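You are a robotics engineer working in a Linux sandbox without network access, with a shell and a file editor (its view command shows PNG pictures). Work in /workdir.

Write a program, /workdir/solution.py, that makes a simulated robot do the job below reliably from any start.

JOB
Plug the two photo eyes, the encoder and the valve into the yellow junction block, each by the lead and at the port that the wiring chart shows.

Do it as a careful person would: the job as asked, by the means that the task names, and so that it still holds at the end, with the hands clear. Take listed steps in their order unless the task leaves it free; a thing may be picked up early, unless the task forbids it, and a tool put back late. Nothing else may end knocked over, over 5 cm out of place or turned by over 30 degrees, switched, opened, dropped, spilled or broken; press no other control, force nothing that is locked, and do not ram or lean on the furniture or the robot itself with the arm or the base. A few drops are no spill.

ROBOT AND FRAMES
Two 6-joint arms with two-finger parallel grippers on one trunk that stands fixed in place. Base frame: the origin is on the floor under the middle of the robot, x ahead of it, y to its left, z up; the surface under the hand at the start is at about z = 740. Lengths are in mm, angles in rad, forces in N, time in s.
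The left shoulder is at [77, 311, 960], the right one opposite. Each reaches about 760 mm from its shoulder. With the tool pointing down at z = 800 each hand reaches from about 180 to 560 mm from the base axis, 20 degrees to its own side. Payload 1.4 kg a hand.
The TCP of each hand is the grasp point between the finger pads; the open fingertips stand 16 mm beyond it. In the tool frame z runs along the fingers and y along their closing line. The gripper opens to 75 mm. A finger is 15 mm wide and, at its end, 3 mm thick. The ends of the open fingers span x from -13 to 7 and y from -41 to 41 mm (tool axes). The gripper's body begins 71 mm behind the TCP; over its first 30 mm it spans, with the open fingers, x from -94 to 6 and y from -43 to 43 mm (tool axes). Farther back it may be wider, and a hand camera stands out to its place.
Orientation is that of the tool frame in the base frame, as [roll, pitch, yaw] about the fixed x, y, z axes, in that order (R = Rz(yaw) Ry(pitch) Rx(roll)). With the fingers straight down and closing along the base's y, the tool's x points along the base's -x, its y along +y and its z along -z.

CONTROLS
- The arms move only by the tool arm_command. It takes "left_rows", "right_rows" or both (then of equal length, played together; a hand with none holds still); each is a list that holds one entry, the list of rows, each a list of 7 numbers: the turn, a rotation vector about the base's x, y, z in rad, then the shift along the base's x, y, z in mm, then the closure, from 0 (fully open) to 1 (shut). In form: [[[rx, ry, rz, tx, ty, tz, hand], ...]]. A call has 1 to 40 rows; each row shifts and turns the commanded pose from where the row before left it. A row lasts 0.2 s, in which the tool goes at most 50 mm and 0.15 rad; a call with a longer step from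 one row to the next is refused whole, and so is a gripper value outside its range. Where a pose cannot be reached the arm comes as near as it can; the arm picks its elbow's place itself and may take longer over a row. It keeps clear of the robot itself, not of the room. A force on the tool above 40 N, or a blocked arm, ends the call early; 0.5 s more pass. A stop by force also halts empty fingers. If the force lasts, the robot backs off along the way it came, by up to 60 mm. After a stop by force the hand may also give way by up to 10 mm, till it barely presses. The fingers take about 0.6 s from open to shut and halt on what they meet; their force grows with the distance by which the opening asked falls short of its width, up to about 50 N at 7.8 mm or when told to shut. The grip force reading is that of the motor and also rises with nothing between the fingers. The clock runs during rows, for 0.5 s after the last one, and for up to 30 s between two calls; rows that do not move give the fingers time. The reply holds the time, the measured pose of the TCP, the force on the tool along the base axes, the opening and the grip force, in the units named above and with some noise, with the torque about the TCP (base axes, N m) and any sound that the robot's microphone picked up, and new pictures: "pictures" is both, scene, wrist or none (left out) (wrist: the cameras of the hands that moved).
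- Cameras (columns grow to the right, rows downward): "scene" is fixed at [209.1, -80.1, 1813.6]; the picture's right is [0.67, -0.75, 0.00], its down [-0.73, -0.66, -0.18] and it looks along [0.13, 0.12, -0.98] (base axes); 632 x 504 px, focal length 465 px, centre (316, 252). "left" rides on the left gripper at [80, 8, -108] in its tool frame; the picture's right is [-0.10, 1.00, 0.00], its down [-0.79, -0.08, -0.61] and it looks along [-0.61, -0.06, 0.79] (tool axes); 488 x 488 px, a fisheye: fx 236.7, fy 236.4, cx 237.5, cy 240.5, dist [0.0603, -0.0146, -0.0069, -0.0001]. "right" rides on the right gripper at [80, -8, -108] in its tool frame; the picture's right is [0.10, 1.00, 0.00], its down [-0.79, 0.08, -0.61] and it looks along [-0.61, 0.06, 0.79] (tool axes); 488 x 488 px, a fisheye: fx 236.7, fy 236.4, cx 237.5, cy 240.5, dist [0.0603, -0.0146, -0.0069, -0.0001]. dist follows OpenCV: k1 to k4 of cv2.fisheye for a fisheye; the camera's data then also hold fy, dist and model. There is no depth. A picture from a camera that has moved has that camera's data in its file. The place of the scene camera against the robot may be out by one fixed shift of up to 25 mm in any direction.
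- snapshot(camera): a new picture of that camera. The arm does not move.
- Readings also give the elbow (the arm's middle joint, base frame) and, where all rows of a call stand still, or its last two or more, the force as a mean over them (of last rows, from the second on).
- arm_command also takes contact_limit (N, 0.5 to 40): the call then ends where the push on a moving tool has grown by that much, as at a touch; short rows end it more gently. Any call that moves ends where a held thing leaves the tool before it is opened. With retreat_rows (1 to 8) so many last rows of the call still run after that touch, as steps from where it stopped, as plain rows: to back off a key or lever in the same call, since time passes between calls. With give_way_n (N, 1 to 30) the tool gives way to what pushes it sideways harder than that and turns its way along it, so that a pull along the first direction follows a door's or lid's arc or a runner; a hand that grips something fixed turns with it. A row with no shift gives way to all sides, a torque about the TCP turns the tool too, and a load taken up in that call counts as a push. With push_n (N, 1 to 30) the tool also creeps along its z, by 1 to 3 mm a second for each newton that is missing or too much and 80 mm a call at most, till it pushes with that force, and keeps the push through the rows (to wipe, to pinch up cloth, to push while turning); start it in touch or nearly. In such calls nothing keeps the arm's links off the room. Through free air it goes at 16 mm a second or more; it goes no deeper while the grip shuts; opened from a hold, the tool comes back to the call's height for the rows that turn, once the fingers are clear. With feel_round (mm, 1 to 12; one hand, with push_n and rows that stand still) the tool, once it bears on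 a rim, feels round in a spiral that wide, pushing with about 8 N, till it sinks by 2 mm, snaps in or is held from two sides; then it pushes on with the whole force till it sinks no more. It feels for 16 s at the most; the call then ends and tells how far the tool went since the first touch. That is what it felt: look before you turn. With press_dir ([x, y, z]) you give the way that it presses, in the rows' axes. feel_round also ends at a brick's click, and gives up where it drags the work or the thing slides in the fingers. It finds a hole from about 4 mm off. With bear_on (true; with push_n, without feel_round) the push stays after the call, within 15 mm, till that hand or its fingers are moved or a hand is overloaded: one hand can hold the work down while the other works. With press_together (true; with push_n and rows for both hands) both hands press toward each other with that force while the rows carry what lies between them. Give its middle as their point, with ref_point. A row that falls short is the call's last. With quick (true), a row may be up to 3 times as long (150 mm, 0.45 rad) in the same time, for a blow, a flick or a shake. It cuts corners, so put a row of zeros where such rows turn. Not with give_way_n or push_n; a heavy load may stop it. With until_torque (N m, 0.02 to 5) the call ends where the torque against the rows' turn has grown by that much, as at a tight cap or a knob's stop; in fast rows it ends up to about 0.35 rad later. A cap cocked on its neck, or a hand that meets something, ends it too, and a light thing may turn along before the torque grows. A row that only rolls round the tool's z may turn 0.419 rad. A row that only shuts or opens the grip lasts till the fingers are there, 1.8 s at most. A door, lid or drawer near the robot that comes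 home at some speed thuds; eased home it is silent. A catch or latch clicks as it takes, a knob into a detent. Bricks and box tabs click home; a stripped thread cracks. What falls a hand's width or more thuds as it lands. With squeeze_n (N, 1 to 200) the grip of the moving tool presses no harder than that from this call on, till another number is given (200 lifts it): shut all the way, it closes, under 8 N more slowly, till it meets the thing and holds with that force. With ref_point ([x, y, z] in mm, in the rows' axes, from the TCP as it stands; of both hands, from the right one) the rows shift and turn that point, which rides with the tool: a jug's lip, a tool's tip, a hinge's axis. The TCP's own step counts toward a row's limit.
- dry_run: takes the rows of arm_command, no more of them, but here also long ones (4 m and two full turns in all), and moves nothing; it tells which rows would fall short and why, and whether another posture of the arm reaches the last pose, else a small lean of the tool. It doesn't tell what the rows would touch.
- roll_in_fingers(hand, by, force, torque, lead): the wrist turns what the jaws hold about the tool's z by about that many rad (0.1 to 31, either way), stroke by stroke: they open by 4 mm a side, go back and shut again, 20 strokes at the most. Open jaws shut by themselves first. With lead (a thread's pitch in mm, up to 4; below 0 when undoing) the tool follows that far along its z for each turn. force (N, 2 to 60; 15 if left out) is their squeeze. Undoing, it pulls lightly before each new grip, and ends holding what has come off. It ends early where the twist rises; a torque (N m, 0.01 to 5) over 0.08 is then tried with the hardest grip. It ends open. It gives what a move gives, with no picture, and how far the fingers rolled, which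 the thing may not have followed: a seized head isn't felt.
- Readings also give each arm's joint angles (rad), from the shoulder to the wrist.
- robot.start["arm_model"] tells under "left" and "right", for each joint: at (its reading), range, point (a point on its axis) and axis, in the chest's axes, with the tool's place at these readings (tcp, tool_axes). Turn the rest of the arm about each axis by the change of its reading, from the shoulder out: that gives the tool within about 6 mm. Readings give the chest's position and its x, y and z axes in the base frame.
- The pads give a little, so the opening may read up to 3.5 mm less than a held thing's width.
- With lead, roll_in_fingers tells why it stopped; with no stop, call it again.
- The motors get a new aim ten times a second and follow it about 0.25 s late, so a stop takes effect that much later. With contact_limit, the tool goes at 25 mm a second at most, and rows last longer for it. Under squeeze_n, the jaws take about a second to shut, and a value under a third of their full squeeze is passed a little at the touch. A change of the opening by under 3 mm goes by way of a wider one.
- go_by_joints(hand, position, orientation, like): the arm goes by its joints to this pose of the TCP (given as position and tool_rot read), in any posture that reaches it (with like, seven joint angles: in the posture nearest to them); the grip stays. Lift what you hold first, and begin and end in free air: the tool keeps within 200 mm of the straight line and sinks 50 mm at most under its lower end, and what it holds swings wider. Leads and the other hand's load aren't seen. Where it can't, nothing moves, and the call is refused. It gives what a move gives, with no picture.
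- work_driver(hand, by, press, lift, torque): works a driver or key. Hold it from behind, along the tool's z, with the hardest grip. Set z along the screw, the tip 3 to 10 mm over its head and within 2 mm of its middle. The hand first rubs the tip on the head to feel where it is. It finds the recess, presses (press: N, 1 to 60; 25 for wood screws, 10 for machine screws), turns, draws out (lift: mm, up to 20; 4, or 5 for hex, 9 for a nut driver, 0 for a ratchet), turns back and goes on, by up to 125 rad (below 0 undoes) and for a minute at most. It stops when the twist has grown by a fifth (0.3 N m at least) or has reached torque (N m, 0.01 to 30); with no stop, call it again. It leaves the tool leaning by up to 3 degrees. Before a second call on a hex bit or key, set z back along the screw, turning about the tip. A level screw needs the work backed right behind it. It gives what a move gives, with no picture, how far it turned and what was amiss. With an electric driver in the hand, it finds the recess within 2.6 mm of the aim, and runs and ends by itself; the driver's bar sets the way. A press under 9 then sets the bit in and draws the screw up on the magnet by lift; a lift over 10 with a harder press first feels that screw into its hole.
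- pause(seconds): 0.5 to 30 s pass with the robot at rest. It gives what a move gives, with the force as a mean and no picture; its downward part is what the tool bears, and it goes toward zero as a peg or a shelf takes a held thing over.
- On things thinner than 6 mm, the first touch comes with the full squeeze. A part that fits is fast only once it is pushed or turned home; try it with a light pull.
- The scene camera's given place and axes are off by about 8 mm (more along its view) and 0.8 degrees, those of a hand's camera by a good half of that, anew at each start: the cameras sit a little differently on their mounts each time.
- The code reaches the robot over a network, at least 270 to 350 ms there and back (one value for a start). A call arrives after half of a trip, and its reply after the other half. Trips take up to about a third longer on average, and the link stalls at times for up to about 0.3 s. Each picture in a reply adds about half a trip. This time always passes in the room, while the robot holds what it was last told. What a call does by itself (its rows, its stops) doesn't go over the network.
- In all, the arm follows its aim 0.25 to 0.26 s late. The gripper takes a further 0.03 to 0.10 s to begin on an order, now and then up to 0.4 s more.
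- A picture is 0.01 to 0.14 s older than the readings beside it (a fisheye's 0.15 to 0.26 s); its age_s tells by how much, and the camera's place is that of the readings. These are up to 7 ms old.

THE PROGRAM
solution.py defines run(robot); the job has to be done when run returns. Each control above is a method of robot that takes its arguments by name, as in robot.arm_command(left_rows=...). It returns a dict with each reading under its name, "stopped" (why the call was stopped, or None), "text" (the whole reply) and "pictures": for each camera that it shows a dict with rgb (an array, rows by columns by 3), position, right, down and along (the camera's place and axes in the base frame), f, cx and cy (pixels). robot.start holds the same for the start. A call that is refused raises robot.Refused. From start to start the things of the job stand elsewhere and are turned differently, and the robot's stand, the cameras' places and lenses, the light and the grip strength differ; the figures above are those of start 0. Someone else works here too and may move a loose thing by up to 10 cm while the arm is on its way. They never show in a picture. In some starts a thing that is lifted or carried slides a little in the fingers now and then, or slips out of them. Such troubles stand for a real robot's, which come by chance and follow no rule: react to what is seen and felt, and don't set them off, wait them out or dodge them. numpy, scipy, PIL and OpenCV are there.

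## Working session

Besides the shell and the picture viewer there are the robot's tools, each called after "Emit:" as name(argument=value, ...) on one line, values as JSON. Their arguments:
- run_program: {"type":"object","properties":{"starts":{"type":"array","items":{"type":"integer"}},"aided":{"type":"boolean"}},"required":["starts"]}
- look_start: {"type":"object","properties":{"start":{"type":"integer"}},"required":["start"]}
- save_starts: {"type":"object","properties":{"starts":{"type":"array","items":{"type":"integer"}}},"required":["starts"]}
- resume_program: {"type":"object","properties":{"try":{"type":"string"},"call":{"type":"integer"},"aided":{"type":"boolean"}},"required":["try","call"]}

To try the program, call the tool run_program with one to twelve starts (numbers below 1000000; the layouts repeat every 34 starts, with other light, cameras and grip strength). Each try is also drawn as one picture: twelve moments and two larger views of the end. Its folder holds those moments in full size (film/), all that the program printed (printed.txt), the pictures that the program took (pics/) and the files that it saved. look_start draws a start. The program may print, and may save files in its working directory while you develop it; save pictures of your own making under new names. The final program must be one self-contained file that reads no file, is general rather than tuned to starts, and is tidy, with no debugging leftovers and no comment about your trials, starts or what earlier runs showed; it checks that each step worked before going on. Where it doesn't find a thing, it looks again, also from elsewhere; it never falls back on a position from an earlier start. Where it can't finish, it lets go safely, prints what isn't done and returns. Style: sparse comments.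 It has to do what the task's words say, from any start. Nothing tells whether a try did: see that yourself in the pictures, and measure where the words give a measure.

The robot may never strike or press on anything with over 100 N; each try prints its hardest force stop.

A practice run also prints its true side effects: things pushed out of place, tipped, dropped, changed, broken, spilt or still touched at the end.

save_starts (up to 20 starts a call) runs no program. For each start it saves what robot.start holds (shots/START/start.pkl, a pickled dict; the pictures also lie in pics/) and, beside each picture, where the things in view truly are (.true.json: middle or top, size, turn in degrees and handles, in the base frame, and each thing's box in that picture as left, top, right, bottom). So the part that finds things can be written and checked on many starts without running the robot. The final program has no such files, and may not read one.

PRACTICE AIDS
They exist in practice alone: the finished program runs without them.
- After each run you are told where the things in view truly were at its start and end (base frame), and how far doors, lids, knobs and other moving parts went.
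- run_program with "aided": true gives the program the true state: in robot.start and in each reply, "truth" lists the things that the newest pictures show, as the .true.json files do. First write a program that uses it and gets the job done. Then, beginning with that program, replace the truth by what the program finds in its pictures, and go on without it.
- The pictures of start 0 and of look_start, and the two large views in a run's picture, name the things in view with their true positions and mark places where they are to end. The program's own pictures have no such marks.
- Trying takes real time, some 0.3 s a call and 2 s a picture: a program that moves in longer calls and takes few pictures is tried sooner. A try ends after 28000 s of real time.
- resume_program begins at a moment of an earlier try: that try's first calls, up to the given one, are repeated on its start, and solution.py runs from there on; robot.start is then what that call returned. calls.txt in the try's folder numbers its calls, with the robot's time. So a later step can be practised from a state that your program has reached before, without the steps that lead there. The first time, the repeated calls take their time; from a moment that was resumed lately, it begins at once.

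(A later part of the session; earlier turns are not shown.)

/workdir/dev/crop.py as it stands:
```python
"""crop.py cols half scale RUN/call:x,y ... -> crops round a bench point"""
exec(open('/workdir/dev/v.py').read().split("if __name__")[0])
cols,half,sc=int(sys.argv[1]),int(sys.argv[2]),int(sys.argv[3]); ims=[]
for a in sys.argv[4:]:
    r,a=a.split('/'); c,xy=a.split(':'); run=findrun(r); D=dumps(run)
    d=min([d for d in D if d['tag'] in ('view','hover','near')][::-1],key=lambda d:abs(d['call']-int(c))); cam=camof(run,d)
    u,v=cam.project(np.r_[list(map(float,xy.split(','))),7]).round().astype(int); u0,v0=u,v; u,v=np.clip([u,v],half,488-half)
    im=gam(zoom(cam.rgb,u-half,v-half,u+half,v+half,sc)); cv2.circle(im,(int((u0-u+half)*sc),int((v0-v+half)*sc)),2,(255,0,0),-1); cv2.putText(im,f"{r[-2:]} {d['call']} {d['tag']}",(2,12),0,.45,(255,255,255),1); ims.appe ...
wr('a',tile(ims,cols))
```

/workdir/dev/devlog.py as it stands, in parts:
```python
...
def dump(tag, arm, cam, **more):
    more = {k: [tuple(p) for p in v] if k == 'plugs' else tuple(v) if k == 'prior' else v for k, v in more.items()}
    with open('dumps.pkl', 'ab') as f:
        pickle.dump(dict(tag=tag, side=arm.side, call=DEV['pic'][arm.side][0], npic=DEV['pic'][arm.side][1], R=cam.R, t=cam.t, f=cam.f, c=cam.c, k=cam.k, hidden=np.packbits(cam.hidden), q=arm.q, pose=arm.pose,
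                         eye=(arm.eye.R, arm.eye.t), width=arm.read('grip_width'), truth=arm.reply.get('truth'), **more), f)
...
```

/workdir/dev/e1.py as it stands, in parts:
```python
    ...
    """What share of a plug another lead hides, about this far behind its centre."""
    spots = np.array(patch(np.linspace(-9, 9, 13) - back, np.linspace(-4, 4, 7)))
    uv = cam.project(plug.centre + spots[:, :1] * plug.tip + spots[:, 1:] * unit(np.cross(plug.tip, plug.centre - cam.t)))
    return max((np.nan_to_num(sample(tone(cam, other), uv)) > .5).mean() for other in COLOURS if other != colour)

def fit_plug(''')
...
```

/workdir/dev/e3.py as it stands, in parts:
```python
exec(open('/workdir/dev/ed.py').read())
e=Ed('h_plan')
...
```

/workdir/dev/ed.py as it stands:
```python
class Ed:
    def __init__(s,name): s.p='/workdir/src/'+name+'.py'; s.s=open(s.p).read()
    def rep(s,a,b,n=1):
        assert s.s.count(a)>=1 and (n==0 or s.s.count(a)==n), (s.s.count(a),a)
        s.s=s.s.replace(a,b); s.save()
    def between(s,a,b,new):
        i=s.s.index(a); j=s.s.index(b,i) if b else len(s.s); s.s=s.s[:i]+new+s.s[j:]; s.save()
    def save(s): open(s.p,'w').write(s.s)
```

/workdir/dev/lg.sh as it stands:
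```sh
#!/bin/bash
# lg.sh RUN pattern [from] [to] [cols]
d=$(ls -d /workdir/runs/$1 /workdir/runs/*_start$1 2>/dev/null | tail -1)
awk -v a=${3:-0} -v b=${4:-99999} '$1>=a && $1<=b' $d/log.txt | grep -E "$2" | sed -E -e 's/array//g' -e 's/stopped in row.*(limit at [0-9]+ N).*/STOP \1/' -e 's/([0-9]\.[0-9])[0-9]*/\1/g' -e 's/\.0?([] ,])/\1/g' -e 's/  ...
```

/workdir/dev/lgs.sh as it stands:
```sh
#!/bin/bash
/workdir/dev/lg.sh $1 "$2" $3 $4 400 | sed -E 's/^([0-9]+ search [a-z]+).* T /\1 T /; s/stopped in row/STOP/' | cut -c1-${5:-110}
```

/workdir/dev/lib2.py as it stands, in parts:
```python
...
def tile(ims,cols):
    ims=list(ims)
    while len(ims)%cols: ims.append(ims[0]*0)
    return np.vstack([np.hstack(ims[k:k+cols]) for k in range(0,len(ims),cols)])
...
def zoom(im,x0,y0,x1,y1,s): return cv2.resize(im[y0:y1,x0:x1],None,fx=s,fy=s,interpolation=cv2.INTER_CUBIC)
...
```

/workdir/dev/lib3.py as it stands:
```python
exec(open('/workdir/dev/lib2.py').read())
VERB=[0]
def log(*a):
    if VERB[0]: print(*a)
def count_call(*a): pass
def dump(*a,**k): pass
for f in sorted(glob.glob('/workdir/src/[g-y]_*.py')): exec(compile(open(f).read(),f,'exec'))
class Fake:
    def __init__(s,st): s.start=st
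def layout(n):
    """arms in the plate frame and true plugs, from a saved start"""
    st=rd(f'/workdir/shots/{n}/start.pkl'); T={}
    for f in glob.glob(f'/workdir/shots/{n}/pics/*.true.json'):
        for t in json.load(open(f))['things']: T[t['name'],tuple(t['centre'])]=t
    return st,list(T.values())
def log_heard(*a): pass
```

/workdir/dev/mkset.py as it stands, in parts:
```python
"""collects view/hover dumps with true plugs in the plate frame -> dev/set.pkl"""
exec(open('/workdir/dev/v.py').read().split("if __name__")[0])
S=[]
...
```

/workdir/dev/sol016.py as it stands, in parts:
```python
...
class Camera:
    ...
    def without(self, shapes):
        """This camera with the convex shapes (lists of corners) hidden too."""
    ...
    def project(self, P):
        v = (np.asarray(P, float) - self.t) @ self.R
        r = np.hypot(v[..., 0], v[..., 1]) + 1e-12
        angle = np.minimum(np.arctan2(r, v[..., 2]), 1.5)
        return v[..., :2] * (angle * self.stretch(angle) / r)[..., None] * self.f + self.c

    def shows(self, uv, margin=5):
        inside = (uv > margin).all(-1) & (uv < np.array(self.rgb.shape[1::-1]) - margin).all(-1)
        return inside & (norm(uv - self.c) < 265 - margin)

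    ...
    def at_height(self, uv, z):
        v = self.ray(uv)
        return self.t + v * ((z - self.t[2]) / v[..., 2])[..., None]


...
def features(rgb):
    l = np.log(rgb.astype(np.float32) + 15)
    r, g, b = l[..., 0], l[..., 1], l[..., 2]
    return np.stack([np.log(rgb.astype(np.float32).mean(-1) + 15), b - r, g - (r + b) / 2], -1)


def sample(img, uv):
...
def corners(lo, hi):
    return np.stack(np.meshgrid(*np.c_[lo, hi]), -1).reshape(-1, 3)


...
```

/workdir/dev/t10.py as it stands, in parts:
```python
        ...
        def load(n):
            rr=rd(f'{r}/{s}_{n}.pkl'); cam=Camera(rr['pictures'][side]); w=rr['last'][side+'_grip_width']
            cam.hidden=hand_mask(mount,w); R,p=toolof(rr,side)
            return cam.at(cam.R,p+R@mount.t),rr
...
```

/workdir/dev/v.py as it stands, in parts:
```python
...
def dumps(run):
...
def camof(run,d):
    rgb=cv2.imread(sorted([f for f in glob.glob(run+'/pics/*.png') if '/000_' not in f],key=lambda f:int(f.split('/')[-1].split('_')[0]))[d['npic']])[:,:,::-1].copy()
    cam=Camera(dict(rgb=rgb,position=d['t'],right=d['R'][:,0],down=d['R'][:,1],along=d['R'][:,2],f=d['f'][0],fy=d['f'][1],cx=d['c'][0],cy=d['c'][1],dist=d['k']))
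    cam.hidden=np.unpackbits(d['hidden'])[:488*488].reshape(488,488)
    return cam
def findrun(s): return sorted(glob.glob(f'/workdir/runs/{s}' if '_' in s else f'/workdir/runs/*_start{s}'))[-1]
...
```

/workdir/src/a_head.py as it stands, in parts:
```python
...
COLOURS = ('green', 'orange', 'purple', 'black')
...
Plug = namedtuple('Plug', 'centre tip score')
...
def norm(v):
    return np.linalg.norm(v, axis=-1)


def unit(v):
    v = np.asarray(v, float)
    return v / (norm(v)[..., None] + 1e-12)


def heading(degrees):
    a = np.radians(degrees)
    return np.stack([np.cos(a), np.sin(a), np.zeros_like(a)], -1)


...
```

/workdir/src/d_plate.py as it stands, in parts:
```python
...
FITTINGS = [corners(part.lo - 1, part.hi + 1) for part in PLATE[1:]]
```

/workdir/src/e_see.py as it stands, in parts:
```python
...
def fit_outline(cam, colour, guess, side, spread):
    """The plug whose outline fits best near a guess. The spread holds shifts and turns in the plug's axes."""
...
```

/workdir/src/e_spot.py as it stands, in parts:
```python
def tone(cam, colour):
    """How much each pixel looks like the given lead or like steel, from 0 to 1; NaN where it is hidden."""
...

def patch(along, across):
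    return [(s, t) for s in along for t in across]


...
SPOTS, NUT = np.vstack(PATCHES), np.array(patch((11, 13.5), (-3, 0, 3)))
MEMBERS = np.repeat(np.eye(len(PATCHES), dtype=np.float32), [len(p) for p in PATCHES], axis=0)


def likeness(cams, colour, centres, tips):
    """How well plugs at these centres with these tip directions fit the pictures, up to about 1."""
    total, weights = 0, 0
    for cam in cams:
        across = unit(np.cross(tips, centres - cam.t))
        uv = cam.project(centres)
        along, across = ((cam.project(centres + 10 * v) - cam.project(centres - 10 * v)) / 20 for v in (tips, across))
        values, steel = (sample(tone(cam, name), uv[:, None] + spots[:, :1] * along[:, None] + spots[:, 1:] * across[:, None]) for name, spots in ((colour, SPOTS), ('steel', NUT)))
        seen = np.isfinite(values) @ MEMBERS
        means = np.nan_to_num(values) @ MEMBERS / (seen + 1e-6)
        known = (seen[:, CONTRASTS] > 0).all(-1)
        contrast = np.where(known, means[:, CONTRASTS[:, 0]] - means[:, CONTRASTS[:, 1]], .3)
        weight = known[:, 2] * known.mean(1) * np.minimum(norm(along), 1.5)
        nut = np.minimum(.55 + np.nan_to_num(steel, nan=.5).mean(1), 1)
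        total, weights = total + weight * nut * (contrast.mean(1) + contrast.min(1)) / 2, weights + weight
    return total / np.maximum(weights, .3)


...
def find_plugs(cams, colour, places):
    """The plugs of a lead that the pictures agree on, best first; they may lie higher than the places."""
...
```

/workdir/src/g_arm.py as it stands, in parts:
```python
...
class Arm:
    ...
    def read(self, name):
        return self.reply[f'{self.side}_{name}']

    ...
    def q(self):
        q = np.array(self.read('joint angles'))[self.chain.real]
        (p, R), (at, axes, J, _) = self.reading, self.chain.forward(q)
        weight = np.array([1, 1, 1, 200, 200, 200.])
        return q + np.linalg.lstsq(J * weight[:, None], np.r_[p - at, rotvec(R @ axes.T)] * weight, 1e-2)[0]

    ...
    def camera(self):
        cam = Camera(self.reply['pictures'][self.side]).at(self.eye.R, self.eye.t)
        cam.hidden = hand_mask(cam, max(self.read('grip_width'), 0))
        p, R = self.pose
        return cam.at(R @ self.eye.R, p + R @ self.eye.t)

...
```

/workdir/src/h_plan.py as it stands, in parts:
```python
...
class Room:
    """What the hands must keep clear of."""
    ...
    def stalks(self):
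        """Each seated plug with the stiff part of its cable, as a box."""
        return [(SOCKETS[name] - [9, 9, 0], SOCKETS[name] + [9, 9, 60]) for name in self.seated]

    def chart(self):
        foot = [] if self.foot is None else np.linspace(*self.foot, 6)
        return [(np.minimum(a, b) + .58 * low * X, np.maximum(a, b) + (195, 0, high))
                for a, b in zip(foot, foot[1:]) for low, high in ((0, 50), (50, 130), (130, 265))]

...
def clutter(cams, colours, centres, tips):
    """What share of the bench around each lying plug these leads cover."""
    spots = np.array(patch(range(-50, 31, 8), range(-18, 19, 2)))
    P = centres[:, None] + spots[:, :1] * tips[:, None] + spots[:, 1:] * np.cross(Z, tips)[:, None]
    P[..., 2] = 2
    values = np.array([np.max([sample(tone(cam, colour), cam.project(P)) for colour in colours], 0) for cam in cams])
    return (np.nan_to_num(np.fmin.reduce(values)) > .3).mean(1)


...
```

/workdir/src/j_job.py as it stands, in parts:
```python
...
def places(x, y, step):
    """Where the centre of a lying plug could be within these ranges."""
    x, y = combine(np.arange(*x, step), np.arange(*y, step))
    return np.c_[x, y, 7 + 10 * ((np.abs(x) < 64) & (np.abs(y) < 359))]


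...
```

View /workdir/view/a.png

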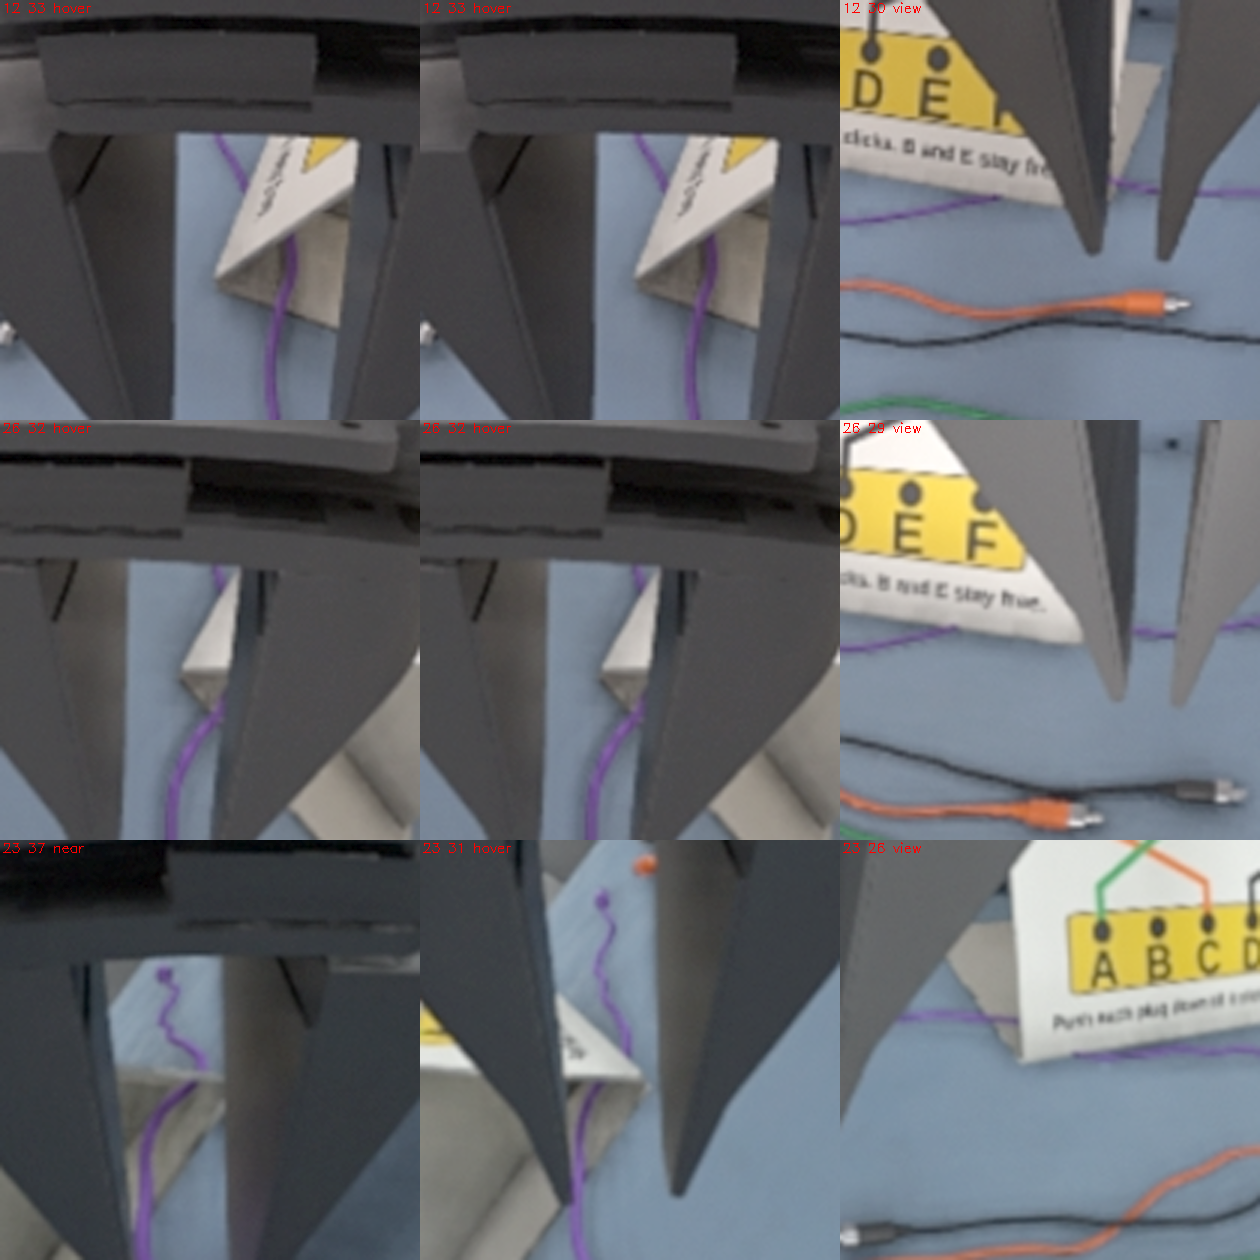

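```bash
cd /workdir; export OMP_NUM_THREADS=1
python3 dev/crop.py 5 60 2 027_start3/116:53,-82 027_start3/118:53,-82 027_start30/292:73,-157 027_start30/294:73,-157 027_start30/297:73,-157 027_start30/321:73,-157 027_start30/355:73,-157 027_start32/244:65,-100 027_start32/249:65,-100 027_start4/762:76,-51 027_start4/769:76,-51 027_start4/772:76,-51 027_start30/657:116,-174 027_start30/670:116,-174 027_start7/30:73,-156; dev/lgs.sh 027_start30 'plan|###' 290 520 130; dev/lgs.sh 027_start32 'plan|###|search black' 240 296 130
```

```text
294 plan 84.7 right [115 1 -10 0 0 74] [125 -558 -115 30]
297 ### the black plug is not where it seemed
313 ### no loose black plug is to be seen
318 plan 100.8 right [115 1 -10 0 0 80.3] [125 -558 -115 30]
321 ### the black plug is not where it seemed
337 ### no loose black plug is to be seen
352 plan 96.7 right [115 1 -10 0 0 91.1] [125 -558 -115 30]
355 ### the black plug is not where it seemed
371 ### no loose black plug is to be seen
376 plan 99.9 right [115 1 -10 0 0 85.8] [125 -558 -115 30]
379 ### the black plug is not where it seemed
388 plan inf None None None
388 ### the plug is out of reach
402 plan 75.3 right [115 1 -10 0 0 60.4] [125 -558 -115 30]
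405 ### the black plug is not where it seemed
421 ### no loose black plug is to be seen
426 plan 99 right [115 1 -10 0 0 79.4] [125 -558 -115 30]
429 ### the black plug is not where it seemed
440 plan 52.5 right [88 1 -5 0 0 43.4] [125 -558 -105 20]
443 plan 137.4 right [115 1 10 0 0 143.4] [125 -558 -115 30]
446 ### the black plug is not where it seemed
464 plan 26.8 left [63 1 -15 0 -20 26.8] None
501 ### black D in
518 plan 1.7 left [63 1 0 0 0 1.7] None
241 search black T [132 -43 9] 85 [116 -493 8] 90
246 search black T [132 -43 9] 85 [116 -493 8] 90
246 plan 77.5 right [115 -1 5 0 0 48.9] [120 -100 90 0]
249 ### the black plug is not where it seemed
256 search black T [132 -44 9] 85 [116 -494 8] 90
258 search black T [132 -44 9] 85 [116 -494 8] 90
260 search black T [132 -44 9] 85 [116 -494 8] 90
263 search black T [132 -44 9] 85 [116 -494 8] 90
265 search black T [132 -44 9] 85 [116 -494 8] 90
265 ### no loose black plug is to be seen
270 search black T [132 -44 9] 85 [116 -494 8] 90
270 plan 88.5 right [115 -1 0 0 0 50] [120 -100 90 0]
293 ### black fetched
```

View /workdir/view/a.png

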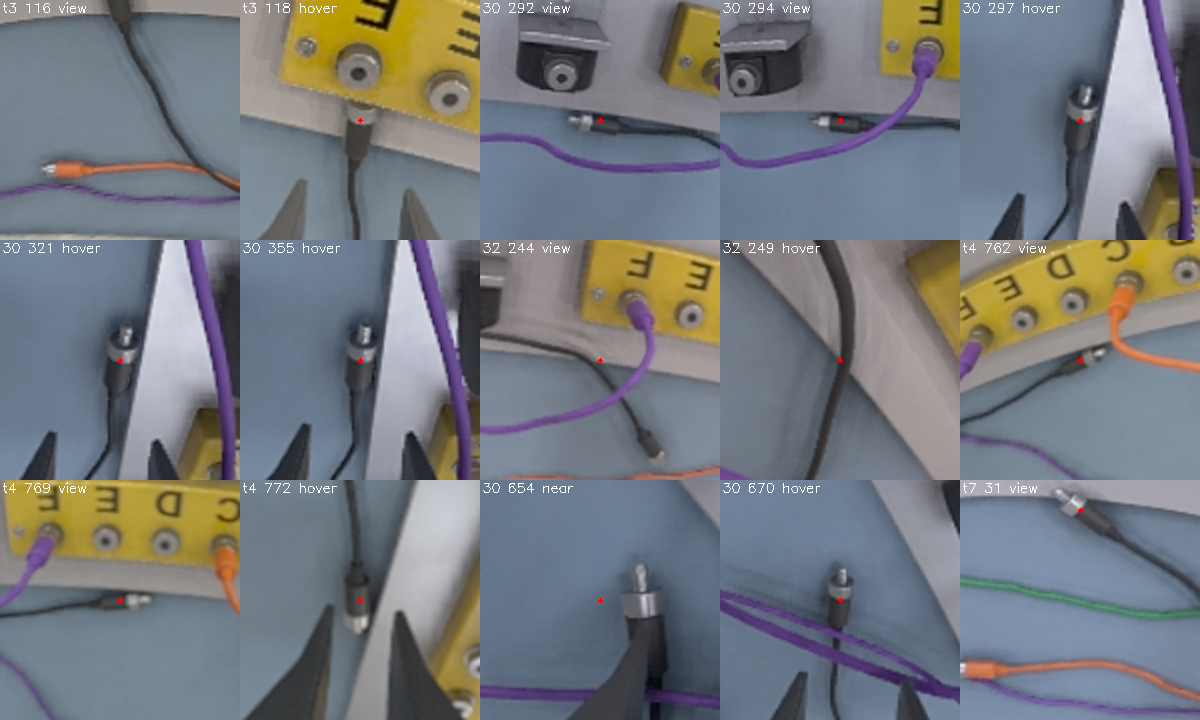

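```bash
cd /workdir; export OMP_NUM_THREADS=1; cat dev/mkset.py dev/ev.py; cat > dev/t57.py <<'E'
exec(open('/workdir/dev/v.py').read().split("if __name__")[0])
ims=[]
for r,c,pt in (('027_start3',118,(53,-82,17)),('027_start30',294,(73,-157,7)),('027_start30',297,(73,-157,7)),('027_start4',762,(76,-51,7)),('027_start4',772,(76,-51,7)),('027_start30',670,(116,-174,7)),('027_start7',31,(73,-156,14)),('027_start32',249,(132,-43,9)),('027_start25',130,(140,-178,7))):
    run=findrun(r); d=min([d for d in dumps(run) if d['tag'] in ('view','hover','near')][::-1],key=lambda d:abs(d['call']-c)); cam=camof(run,d)
    u,v=np.clip(cam.project(np.array(pt,float)).astype(int),45,443); box=(u-45,v-45,u+45,v+45)
    ims.append(gam(zoom(cam.rgb,*box,2.3)))
    ims.append(zoom(np.repeat((np.nan_to_num(tone(cam,'black'),nan=.5)*255).astype(np.uint8)[...,None],3,2),*box,2.3))
wr('a',tile(ims,6))
E
python3 dev/t57.py
```

```text
"""collects view/hover dumps with true plugs in the plate frame -> dev/set.pkl"""
exec(open('/workdir/dev/v.py').read().split("if __name__")[0])
S=[]
for run in sorted(glob.glob('/workdir/runs/02[0-9]_*')):
    if not os.path.exists(run+'/dumps.pkl'): continue
    D=dumps(run); offs=[]
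    for d in D:
        if d['tag']=='near' and d['truth'] and d.get('plugs') and d['plugs'][0][2]>.6:
            for t in d['truth']:
                if t['name']==d['colour']+' plug': offs.append(np.array(t['centre'])-d['plugs'][0][0])
    offs=np.array([o for o in offs if abs(o[1])<130 and 300<o[0]<520])
    if len(offs)<2: continue
    o=np.r_[np.round(np.median(offs,0)[:2]/10)*10,740]; n=0; seated={}
    for d in D:
        seated=d.get('seated',seated)
        if d['tag'] in('view','hover') and d['truth']:
            T=[(t['name'].split()[0],np.array(t['centre'])-o,t['tilt']) for t in d['truth'] if t['name'].endswith('plug')]
            S.append((run,{**{k:d[k] for k in('tag','call','npic','R','t','f','c','k','hidden')},'seated':seated},T)); n+=1
    print(run[-11:],o[:2],np.median(offs,0).round(),n)
pickle.dump(S,open('/workdir/dev/set.pkl','wb')); print(len(S))
"""ev.py colour step [alt]: single-picture finder scores of true and false hits"""
exec(open('/workdir/dev/v.py').read().split("if __name__")[0])
if len(sys.argv)>3: exec(open('/workdir/dev/'+sys.argv[3]).read())
S=pickle.load(open('/workdir/dev/set.pkl','rb')); colour=sys.argv[1]; step=int(sys.argv[2])
tr={'view':[],'hover':[]}; fa={'view':[],'hover':[]}; bad=[]; miss=[]; P=places((-150,400),(-620,620),3); t0=time.time()
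for run,d,T in S[::step]:
    cam=camof(run,d); room=Room(); room.seated=d['seated']
    shapes=[corners(*s) for s in room.stalks()]; cam=cam.without(shapes+FITTINGS if colour=='black' else shapes)
    pl=P if d['tag']=='view' else P[norm(P[:,:2]-cam.t[:2])<220]
    F=find_plugs([cam],colour,pl); mine=[(c,tilt) for n,c,tilt in T if n==colour]
    def near(p,c): return norm(cam.at_height(cam.project(p.centre),c[2])-c)<(11 if d['tag']=='view' else 13)
    for c,tilt in mine:
        uv=cam.project(c)
        if c[2]<12 and norm(c-cam.t)<(480 if d['tag']=='view' else 300) and cam.shows(uv,30) and not sample(cv2.dilate(cam.hidden,np.ones((21,21))),uv[None])[0]:
            s=max([p.score for p in F if near(p,c)],default=0); tr[d['tag']].append(s)
            if s<.45: miss.append('%s/%d:%d,%d'%(run.split('/')[-1],d['call'],*c[:2]))
    f=max([p for p in F if not any(near(p,c) or norm(p.centre-c)<15 for c,_ in mine) and norm(p.centre-cam.t)<520],key=lambda p:p.score,default=None); fa[d['tag']].append(f.score if f else 0)
    if f and f.score>.42: bad.append((round(float(f.score),2),'%s/%d:%d,%d'%(run.split('/')[-1],d['call'],*f.centre[:2])))
for k in tr:
    print(colour,k,'true n',len(tr[k]),np.percentile(tr[k],[5,10,25,50,75]).round(2),'false n',len(fa[k]),np.percentile(fa[k],[50,75,90,95,100]).round(2))
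print('time',round(time.time()-t0)); print('miss',len(miss),' '.join(miss[::max(1,len(miss)//12)][:12])); print('bad',len(bad),' '.join(b[1] for b in sorted(bad)[::-1][:12]))
```

View /workdir/view/a.png

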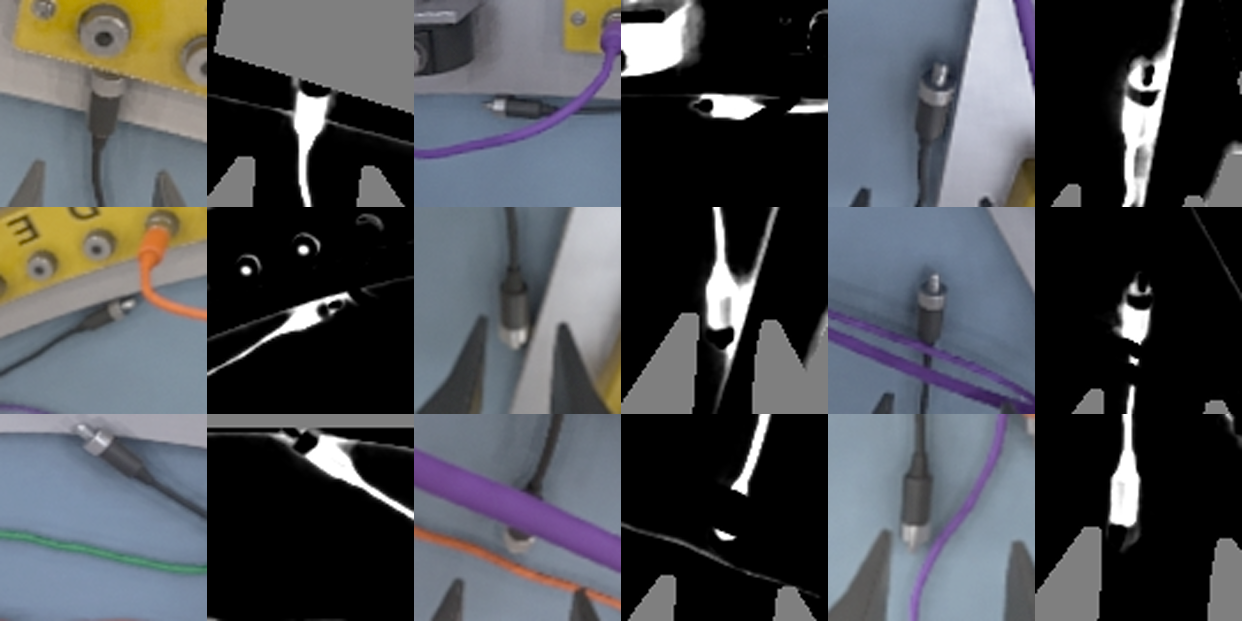

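```bash
cd /workdir; export OMP_NUM_THREADS=1; cat > dev/mkset.py <<'E'
"""collects view/hover/near dumps with true plugs in the plate frame -> dev/set.pkl"""
exec(open('/workdir/dev/v.py').read().split("if __name__")[0])
L=pickle.load(open('/workdir/dev/layouts.pkl','rb')); S=[]
for run in sorted(glob.glob('/workdir/runs/02[4-9]_*')+glob.glob('/workdir/runs/03[0-9]_*')):
    if not os.path.exists(run+'/dumps.pkl'): continue
    D=dumps(run); n=int(run.split('start')[1])%34
    if n in (12,23,26): D=[d for d in D if d['call']<280]
    o=np.r_[np.round(L[n]['plate'][:2]/10)*10,740] ; offs=[np.array(t['centre'])-d['plugs'][0][0] for d in D if d['tag']=='near' and d['truth'] and d.get('plugs') and d['plugs'][0][2]>.6 for t in d['truth'] if t['name']==d['colour']+' plug']
    offs=np.array([x for x in offs if norm(x-o)<25])
    if len(offs)<2: continue
    o=np.r_[np.round(np.median(offs,0)[:2]/10)*10,740]; seated={}; last=None
    files=sorted([f for f in glob.glob(run+'/pics/*.png') if '/000_' not in f],key=lambda f:int(f.split('/')[-1].split('_')[0]))
    for d in D:
        seated=d.get('seated',seated)
        if d['tag'] in('view','hover','near') and d['truth']:
            T=[(t['name'].split()[0],np.array(t['centre'])-o,t['tilt']) for t in d['truth'] if t['name'].endswith('plug')]
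            S.append((run,{**{k:d.get(k) for k in('tag','call','npic','R','t','f','c','k','hidden','colour','plugs')},'seated':seated,'file':files[d['npic']]},T))
pickle.dump(S,open('/workdir/dev/set.pkl','wb')); print(len(S),Counter((d['tag'],d['colour']) for _,d,_ in S))
E
python3 dev/mkset.py
python3 - <<'E'
s=open('/workdir/dev/v.py').read()
s=s.replace("rgb=cv2.imread(sorted(","rgb=cv2.imread(d.get('file') or sorted(")
open('/workdir/dev/v.py','w').write(s)
E
cat > dev/t58.py <<'E'
exec(open('/workdir/dev/v.py').read().split("if __name__")[0])
S=[s for s in pickle.load(open('/workdir/dev/set.pkl','rb')) if s[1]['tag']=='hover' and s[1]['colour']=='black']; rows=[]; t0=time.time()
for run,d,T in S:
    cam=camof(run,d); mine=[c for n,c,tilt in T if n=='black' and c[2]<25 and cam.shows(cam.project(c),20) and norm(c-cam.t)<300]
    cands=[Plug(*p) for p in d['plugs']]
    for c in mine:
        if not any(norm(p.centre-c)<9 for p in cands):
            tips=heading(np.arange(0,360,10.)); sc=likeness([cam],'black',np.tile(c,(36,1)),tips)
            cands+=[fit_plug([cam],'black',c,tips[sc.argmax()]*s,(2,2,0,0,0,.1)) for s in (1,-1)]
    for p in cands:
        o=fit_outline(cam,'black',p,np.cross(p.tip,p.centre-cam.t),(1,1.5,2.5,.1,.03,.001))
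        rows.append((run[-11:],d['call'],min([norm(p.centre-c) for c in mine],default=99),min([norm(cam.at_height(cam.project(o.centre),c[2])-c) for c in mine],default=99),p.score,o.score))
pickle.dump(rows,open('/workdir/dev/t58.pkl','wb')); r=np.array([x[2:] for x in rows]); print(time.time()-t0,len(S))
for name,m in (('true',r[:,1]<7),('false',r[:,1]>=7)): print(name,m.sum(),np.percentile(r[m,2],[2,5,10,25,50,75,90,98]).round(2),np.percentile(r[m,3],[2,5,10,25,50,75,90,98]).round(2))
for x in rows:
    if x[3]<7 and min(x[4],x[5])<.45 or x[3]>=7 and x[5]>.45: print(x[0],x[1],np.round(x[2:],2),end=' | ')
E
python3 dev/t58.py | cut -c1-4000
```

```text
2831 Counter({('view', None): 1525, ('near', 'purple'): 264, ('near', 'green'): 258, ('near', 'black'): 221, ('near', 'orange'): 211, ('hover', 'black'): 105, ('hover', 'purple'): 96, ('hover', 'green'): 81, ('hover', 'orange'): 70})
140.08518958091736 105
true 112 [0.14 0.21 0.3  0.5  0.61 0.8  0.88 0.96] [0.15 0.19 0.3  0.44 0.56 0.64 0.7  0.74]
false 138 [0.24 0.36 0.37 0.39 0.43 0.47 0.55 0.74] [0.13 0.15 0.18 0.23 0.29 0.34 0.4  0.64]
/024_start0 414 [6.45 1.42 0.43 0.54] | /024_start0 632 [5.74 1.72 0.6  0.44] | /024_start0 668 [0.6  2.63 0.49 0.42] | 024_start27 441 [4.61 4.29 0.61 0.44] | 024_start38 759 [99.   99.    0.5   0.63] | 024_start63 87 [2.59 2.4  0.42 0.51] | 025_start39 128 [10.07 10.27  0.91  0.64] | 025_start39 128 [ 8.05 10.27  0.78  0.7 ] | 025_start39 374 [10.05  7.1   0.73  0.64] | 025_start39 374 [5.08 7.39 0.24 0.65] | 025_start40 141 [1.   0.87 0.59 0.42] | 025_start57 130 [2.6  2.08 0.79 0.45] | 027_start25 131 [10.13 11.76  0.95  0.61] | 027_start25 131 [ 7.03 11.78  0.55  0.61] | 027_start25 131 [7.44 5.26 0.2  0.15] | /027_start3 174 [2.04 4.16 0.4  0.26] | /027_start3 174 [3.28 1.62 0.44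 0.55] | /027_start3 197 [1.28 3.52 0.45 0.16] | /027_start3 197 [1.35 0.75 0.21 0.18] | /027_start3 230 [3.52 3.83 0.37 0.18] | /027_start3 253 [1.27 2.73 0.39 0.15] | /027_start3 253 [4.09 3.31 0.19 0.3 ] | 027_start30 297 [3.79 3.6  0.29 0.34] | 027_start30 297 [11.04  5.43  0.43  0.33] | 027_start30 321 [3.55 3.68 0.3  0.35] | 027_start30 321 [8.96 4.1  0.28 0.33] | 027_start30 355 [7.24 4.22 0.54 0.37] | 027_start30 379 [0.98 1.47 0.12 0.13] | 027_start30 405 [8.45 6.07 0.55 0.3 ] | 027_start30 429 [2.98 3.34 0.29 0.38] | 027_start30 429 [11.07  5.42  0.38  0.34] | 027_start30 443 [2.85 3.9  0.33 0.39] | 027_start30 443 [5.1  3.57 0.54 0.35] | 027_start30 446 [1.36 6.71 0.45 0.31] | 027_start30 682 [4.06 5.9  0.2  0.42] | 027_start30 682 [5.04 4.23 0.23 0.28] | 027_start32 249 [1.19 0.91 0.03 0.2 ] | 027_start32 249 [8.51 2.99 0.12 0.37] | /027_start4 772 [4.22 3.44 0.4  0.35] | /027_start4 772 [5.26 6.07 0.3  0.26] | /027_start7 534 [4.51 2.63 0.68 0.45] | 
```

```bash
cd /workdir; export OMP_NUM_THREADS=1; cat > dev/t59.py <<'E'
exec(open('/workdir/dev/v.py').read().split("if __name__")[0])
np.set_printoptions(precision=2,suppress=True,linewidth=220)
for r,c,pt in (('027_start30',297,(73,-155,7)),('027_start4',772,(76,-53,7)),('027_start30',294,(73,-155,7))):
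    run=findrun(r); d=min([d for d in dumps(run) if d['tag'] in ('view','hover','near')][::-1],key=lambda d:abs(d['call']-c)); cam=camof(run,d)
    P=np.array(pt,float)+np.arange(-18,19,2.)[:,None]*X
    rgb=sum(sample(cam.image,cam.project(P+k*Y)) for k in (-2,0,2))/3; f=features(rgb)
    print(r,c); print(rgb.mean(1).round().astype(int)); print(f[:,1]); print(sample(tone(cam,'black'),cam.project(P)))
E
python3 dev/t59.py
```

```text
027_start30 297
[181 182 179 182  94  39  42  61  59  43  29  24  29  51  55  64  72  76  79]
[0.12 0.12 0.12 0.11 0.16 0.24 0.08 0.04 0.07 0.07 0.07 0.08 0.13 0.23 0.29 0.29 0.31 0.31 0.31]
[0.   0.   0.   0.   0.33 1.   1.   0.93 0.93 1.   1.   1.   1.   0.41 0.14 0.08 0.02 0.01 0.  ]
027_start4 772
[150 149 147 144  92  29  19  30  48  52  46  38  29  34  55  62  66  72  75]
[ 0.02  0.01  0.01  0.01  0.01  0.09  0.12 -0.01 -0.06 -0.04 -0.02 -0.02 -0.05  0.04  0.14  0.22  0.22  0.22  0.23]
[0.   0.   0.   0.   0.19 1.   1.   1.   0.81 0.62 0.8  1.   1.   0.96 0.24 0.04 0.02 0.01 0.  ]
027_start30 294
[99 98 97 96 96 82 47 21 26 39 46 38 27 29 59 74 79 82 87]
[0.08 0.07 0.07 0.08 0.08 0.11 0.2  0.25 0.13 0.1  0.1  0.11 0.13 0.25 0.29 0.35 0.37 0.39 0.4 ]
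[0.   0.   0.   0.   0.   0.17 0.8  1.   1.   1.   1.   1.   1.   0.87 0.27 0.02 0.   0.   0.  ]
```

```bash
cd /workdir; export OMP_NUM_THREADS=1; cat > dev/t60.py <<'E'
exec(open('/workdir/dev/v.py').read().split("if __name__")[0])
np.set_printoptions(precision=2,suppress=True,linewidth=220)
S=[s for s in pickle.load(open('/workdir/dev/set.pkl','rb')) if s[1]['tag']==sys.argv[1] and s[1]['plugs']][::int(sys.argv[2])]; rows=[]
for run,d,T in S:
    p=Plug(*d['plugs'][0]); c=[c for n,c,tilt in T if n==d['colour'] and norm(c-p.centre)<20 and c[2]<9]
    if not c: continue
    cam=camof(run,d); q=fit_plug([cam],d['colour'],p.centre,p.tip,(3.5,3.5,0,0,0,.12))
    a=np.degrees(np.arccos(unit(p.centre-cam.t)@p.tip))
    rows.append((a,(p.centre-c[0])@p.tip,(q.centre-c[0])@p.tip,p.score,q.score,d['colour']=='black'))
r=np.array(rows)
for lo,hi in ((0,45),(45,65),(65,85),(85,105),(105,125),(125,140),(140,180)):
    m=(r[:,0]>=lo)&(r[:,0]<hi)
    if m.any(): print(lo,hi,m.sum(),np.median(r[m,1:5],0),r[m,1:3].std(0),'black',(m&(r[:,5]>0)).sum(),np.median(r[m&(r[:,5]>0),3:5],0) if (m&(r[:,5]>0)).any() else '')
E
python3 - <<'E'
exec(open('/workdir/dev/ed.py').read())
e=Ed('e_spot')
e.between("def patch(","MEMBERS =",'''def patch(along, across, radius=0):
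    """Spots on a round body: mm along it, across it and from its axis toward the camera."""
    return [(s, t, np.sqrt(max(radius ** 2 - t ** 2, 0))) for s in along for t in across]


# Patches of a plug and beside it, and which must show more of its colour than which.
PATCHES = [patch((-11, -6, -1, 5.5), (-4.8, -2), 6.3), patch((-11, -6, -1, 5.5), (4.8, 2), 6.3),
           patch((-11, -5, 1, 6), (-8.3,)), patch((-11, -5, 1, 6), (8.3,)),
           patch((2, 5.5), (-3.5, 0, 3.5), 6.3), patch((8.7, 12), (-3.5, 0, 3.5), 6.8), patch((18, 23, 29), (0,), 2.4),
           patch((-15, -20, -25), (0,), 3), patch((-16, -21), (-6.5, 6.5))]
CONTRASTS = np.array([(0, 2), (1, 3), (4, 5), (4, 6), (7, 8)])
SPOTS, NUT = np.vstack(PATCHES), np.array(patch((11, 13.5), (-3, 0, 3), 6.8))
''')
e.between("def likeness(","        seen = np.isfinite(values)",'''def stencil(cam, centres, tips):
    """Where plugs are in the picture, and the pixel steps for a mm along them, across them and toward the camera."""
    across = unit(np.cross(tips, centres - cam.t))
    steps = 5 * np.stack([tips, across, np.cross(tips, across)], -2)
    centres = centres[..., None, :]
    return cam.project(centres), (cam.project(centres + steps) - cam.project(centres - steps)) / 10


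def likeness(cams, colour, centres, tips):
    """How well plugs at these centres with these tip directions fit the pictures, up to about 1."""
    total, weights = 0, 0
    for cam in cams:
        uv, steps = stencil(cam, centres, tips)
        values, steel = (sample(tone(cam, name), uv + spots @ steps) for name, spots in ((colour, SPOTS), ('steel', NUT)))
''')
e.rep("np.minimum(norm(along), 1.5)","np.minimum(norm(steps[:, 0]), 1.5)")
e.between("    spots = np.array(patch(np.linspace(-9, 9, 13)","    return max((np.nan","""    uv, steps = stencil(cam, plug.centre, plug.tip)
    uv = uv + patch(np.linspace(-9, 9, 13) - back, np.linspace(-4, 4, 7), 6.3) @ steps
""")
e=Ed('h_plan')
e.rep("spots[:, :1] * tips[:, None] + spots[:, 1:] * np.cross","spots[:, :1] * tips[:, None] + spots[:, 1:2] * np.cross")
E
python3 dev/t60.py near 2
```

```text
0 45 34 [ 6.93 -0.67  0.61  0.89] [3.71 2.38] black 8 [0.62 0.87]
45 65 44 [ 2.49 -0.76  0.75  0.89] [2.04 2.1 ] black 7 [0.8  0.89]
65 85 19 [1.17 0.78 0.89 0.91] [1.34 1.25] black 0 
85 105 224 [1.33 1.85 0.92 0.92] [1.69 1.72] black 50 [0.67 0.74]
105 125 88 [-2.17 -0.02  0.93  0.93] [2.22 1.95] black 20 [0.81 0.8 ]
125 140 24 [-5.48 -0.78  0.9   0.9 ] [1.99 1.78] black 5 [0.84 0.9 ]
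140 180 13 [-8.7  -1.23  0.83  0.8 ] [2.6  2.18] black 5 [0.61 0.63]
```

```bash
cd /workdir; export OMP_NUM_THREADS=1; cat > dev/ev2.py <<'E'
"""ev2.py tag step [variants]: finder scores of true and false hits for black"""
exec(open('/workdir/dev/v.py').read().split("if __name__")[0])
np.set_printoptions(precision=2,suppress=True,linewidth=220)
tag,step,V=sys.argv[1],int(sys.argv[2]),sys.argv[3:]; colour=next((v for v in V if v in COLOURS),'black')
S=[s for s in pickle.load(open('/workdir/dev/set.pkl','rb')) if s[1]['tag']==tag and s[1]['colour'] in (None,colour)]
def hard(T): return any(n==colour and 30<c[0]<82 and abs(c[1])<370 and c[2]<25 for n,c,_ in T)
S=S[::step]+([s for k,s in enumerate(S) if k%step and hard(s[2])][::max(1,step//8)])
EXTRA=[corners((63,-359,0),(67,359,10))] if 'crev' in V else []
if 'for' in V:
    tone0=tone
    def tone(cam,c):
        if c=='steel': return tone0(cam,c)
        if (c,1) not in cam.tones: cam.tones[c,1]=np.where(np.max([tone0(cam,o) for o in COLOURS if o not in (c,'black')],0)>.5,np.nan,tone0(cam,c)).astype(np.float32)
        return cam.tones[c,1]
for v in V:
    if v.endswith('.py'): exec(open('/workdir/dev/'+v).read())
tr=[]; fa=[]; bad=[]; miss=[]; P=places((-150,400),(-620,620),3); t0=time.time()
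for run,d,T in S:
    cam=camof(run,d); room=Room(); room.seated=d['seated']; mine=[c for n,c,tilt in T if n==colour]
    shapes=[corners(*s) for s in room.stalks()]; cam=cam.without(shapes+FITTINGS+EXTRA if colour=='black' else shapes)
    if tag=='view': pl=P
    else:
        o=cam.t+cam.R[:,2]*230; c=min(mine,key=lambda c:norm(c-o),default=o); pl=places(*(c[:2,None]+[-120,120]),2)
    F=find_plugs([cam],colour,pl)
    def near(p,c): return norm(cam.at_height(cam.project(p.centre),c[2])-c)<(10 if tag=='view' else 8)
    for c in mine:
        uv=cam.project(c)
        if c[2]<22 and norm(c-cam.t)<(480 if tag=='view' else 300) and cam.shows(uv,30) and not sample(cv2.dilate(camof(run,d).hidden,np.ones((21,21))),uv[None])[0] and not sample(cam.hidden,uv[None])[0]:
            s=max([p.score for p in F if near(p,c)],default=0); tr.append((s,30<c[0]<82 and abs(c[1])<370))
            if s<.42: miss.append('%s/%d:%d,%d'%(run.split('/')[-1],d['call'],*c[:2]))
    f=max([p for p in F if not any(near(p,c) or norm(p.centre-c)<15 for c in mine) and norm(p.centre-cam.t)<520],key=lambda p:p.score,default=None); fa.append(f.score if f else 0)
    if f and f.score>.42: bad.append((round(float(f.score),2),'%s/%d:%d,%d'%(run.split('/')[-1],d['call'],*f.centre[:2])))
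tr=np.array(tr); h=tr[:,1]>0
print(V,'true',(~h).sum(),np.percentile(tr[~h,0],[5,10,25,50]),'by plate',h.sum(),np.percentile(tr[h,0],[10,25,50,75]) if h.any() else '','false',len(fa),np.percentile(fa,[50,75,90,95,100]),'miss',len(miss),'bad',len(bad),'t',round(time.time()-t0))
open('/workdir/dev/ev_miss.txt','w').write(' '.join(miss)); open('/workdir/dev/ev_bad.txt','w').write(' '.join(b[1] for b in sorted(bad)[::-1]))
E
(python3 dev/ev2.py hover 1; python3 dev/ev2.py hover 1 for) & (python3 dev/ev2.py hover 1 crev; python3 dev/ev2.py hover 1 crev for); wait
```

```text
['crev'] true 69 [0.22 0.64 0.76 0.84] by plate 20 [0.   0.   0.61 0.71] false 105 [0.39 0.46 0.62 0.77 0.91] miss 11 bad 40 t 24
[] true 69 [0.22 0.64 0.76 0.84] by plate 21 [0.   0.   0.58 0.7 ] false 105 [0.37 0.43 0.53 0.58 0.71] miss 12 bad 36 t 24
['crev', 'for'] true 69 [0.   0.56 0.72 0.81] by plate 20 [0.   0.   0.61 0.7 ] false 105 [0.39 0.48 0.6  0.7  0.91] miss 13 bad 45 t 37
['for'] true 69 [0.   0.56 0.72 0.81] by plate 21 [0.   0.   0.58 0.69] false 105 [0.37 0.46 0.56 0.61 0.75] miss 14 bad 39 t 37
```

```bash
cd /workdir; export OMP_NUM_THREADS=1; python3 dev/ev2.py hover 1; python3 dev/crop.py 8 40 2 $(cat dev/ev_miss.txt) $(cut -d' ' -f1-20 dev/ev_bad.txt); cut -d' ' -f1-20 dev/ev_bad.txt | sed 's/start//g'
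```

```text
[] true 69 [0.22 0.64 0.76 0.84] by plate 21 [0.   0.   0.58 0.7 ] false 105 [0.37 0.43 0.53 0.58 0.71] miss 12 bad 36 t 24
025_39/374:47,-302 025_39/391:24,-135 024_38/738:96,166 024_0/57:51,-276 025_0/128:51,-274 025_0/425:59,-620 027_30/405:70,-95 024_38/701:56,179 027_30/321:69,-92 024_27/147:112,55 025_39/309:25,-136 027_30/297:70,-97 027_30/443:71,-112 027_30/355:70,-99 027_30/429:70,-99 025_39/1140:58,-227 027_30/379:69,-98 025_27/185:24,-131 025_40/167:88,-188 025_39/154:49,-62
```

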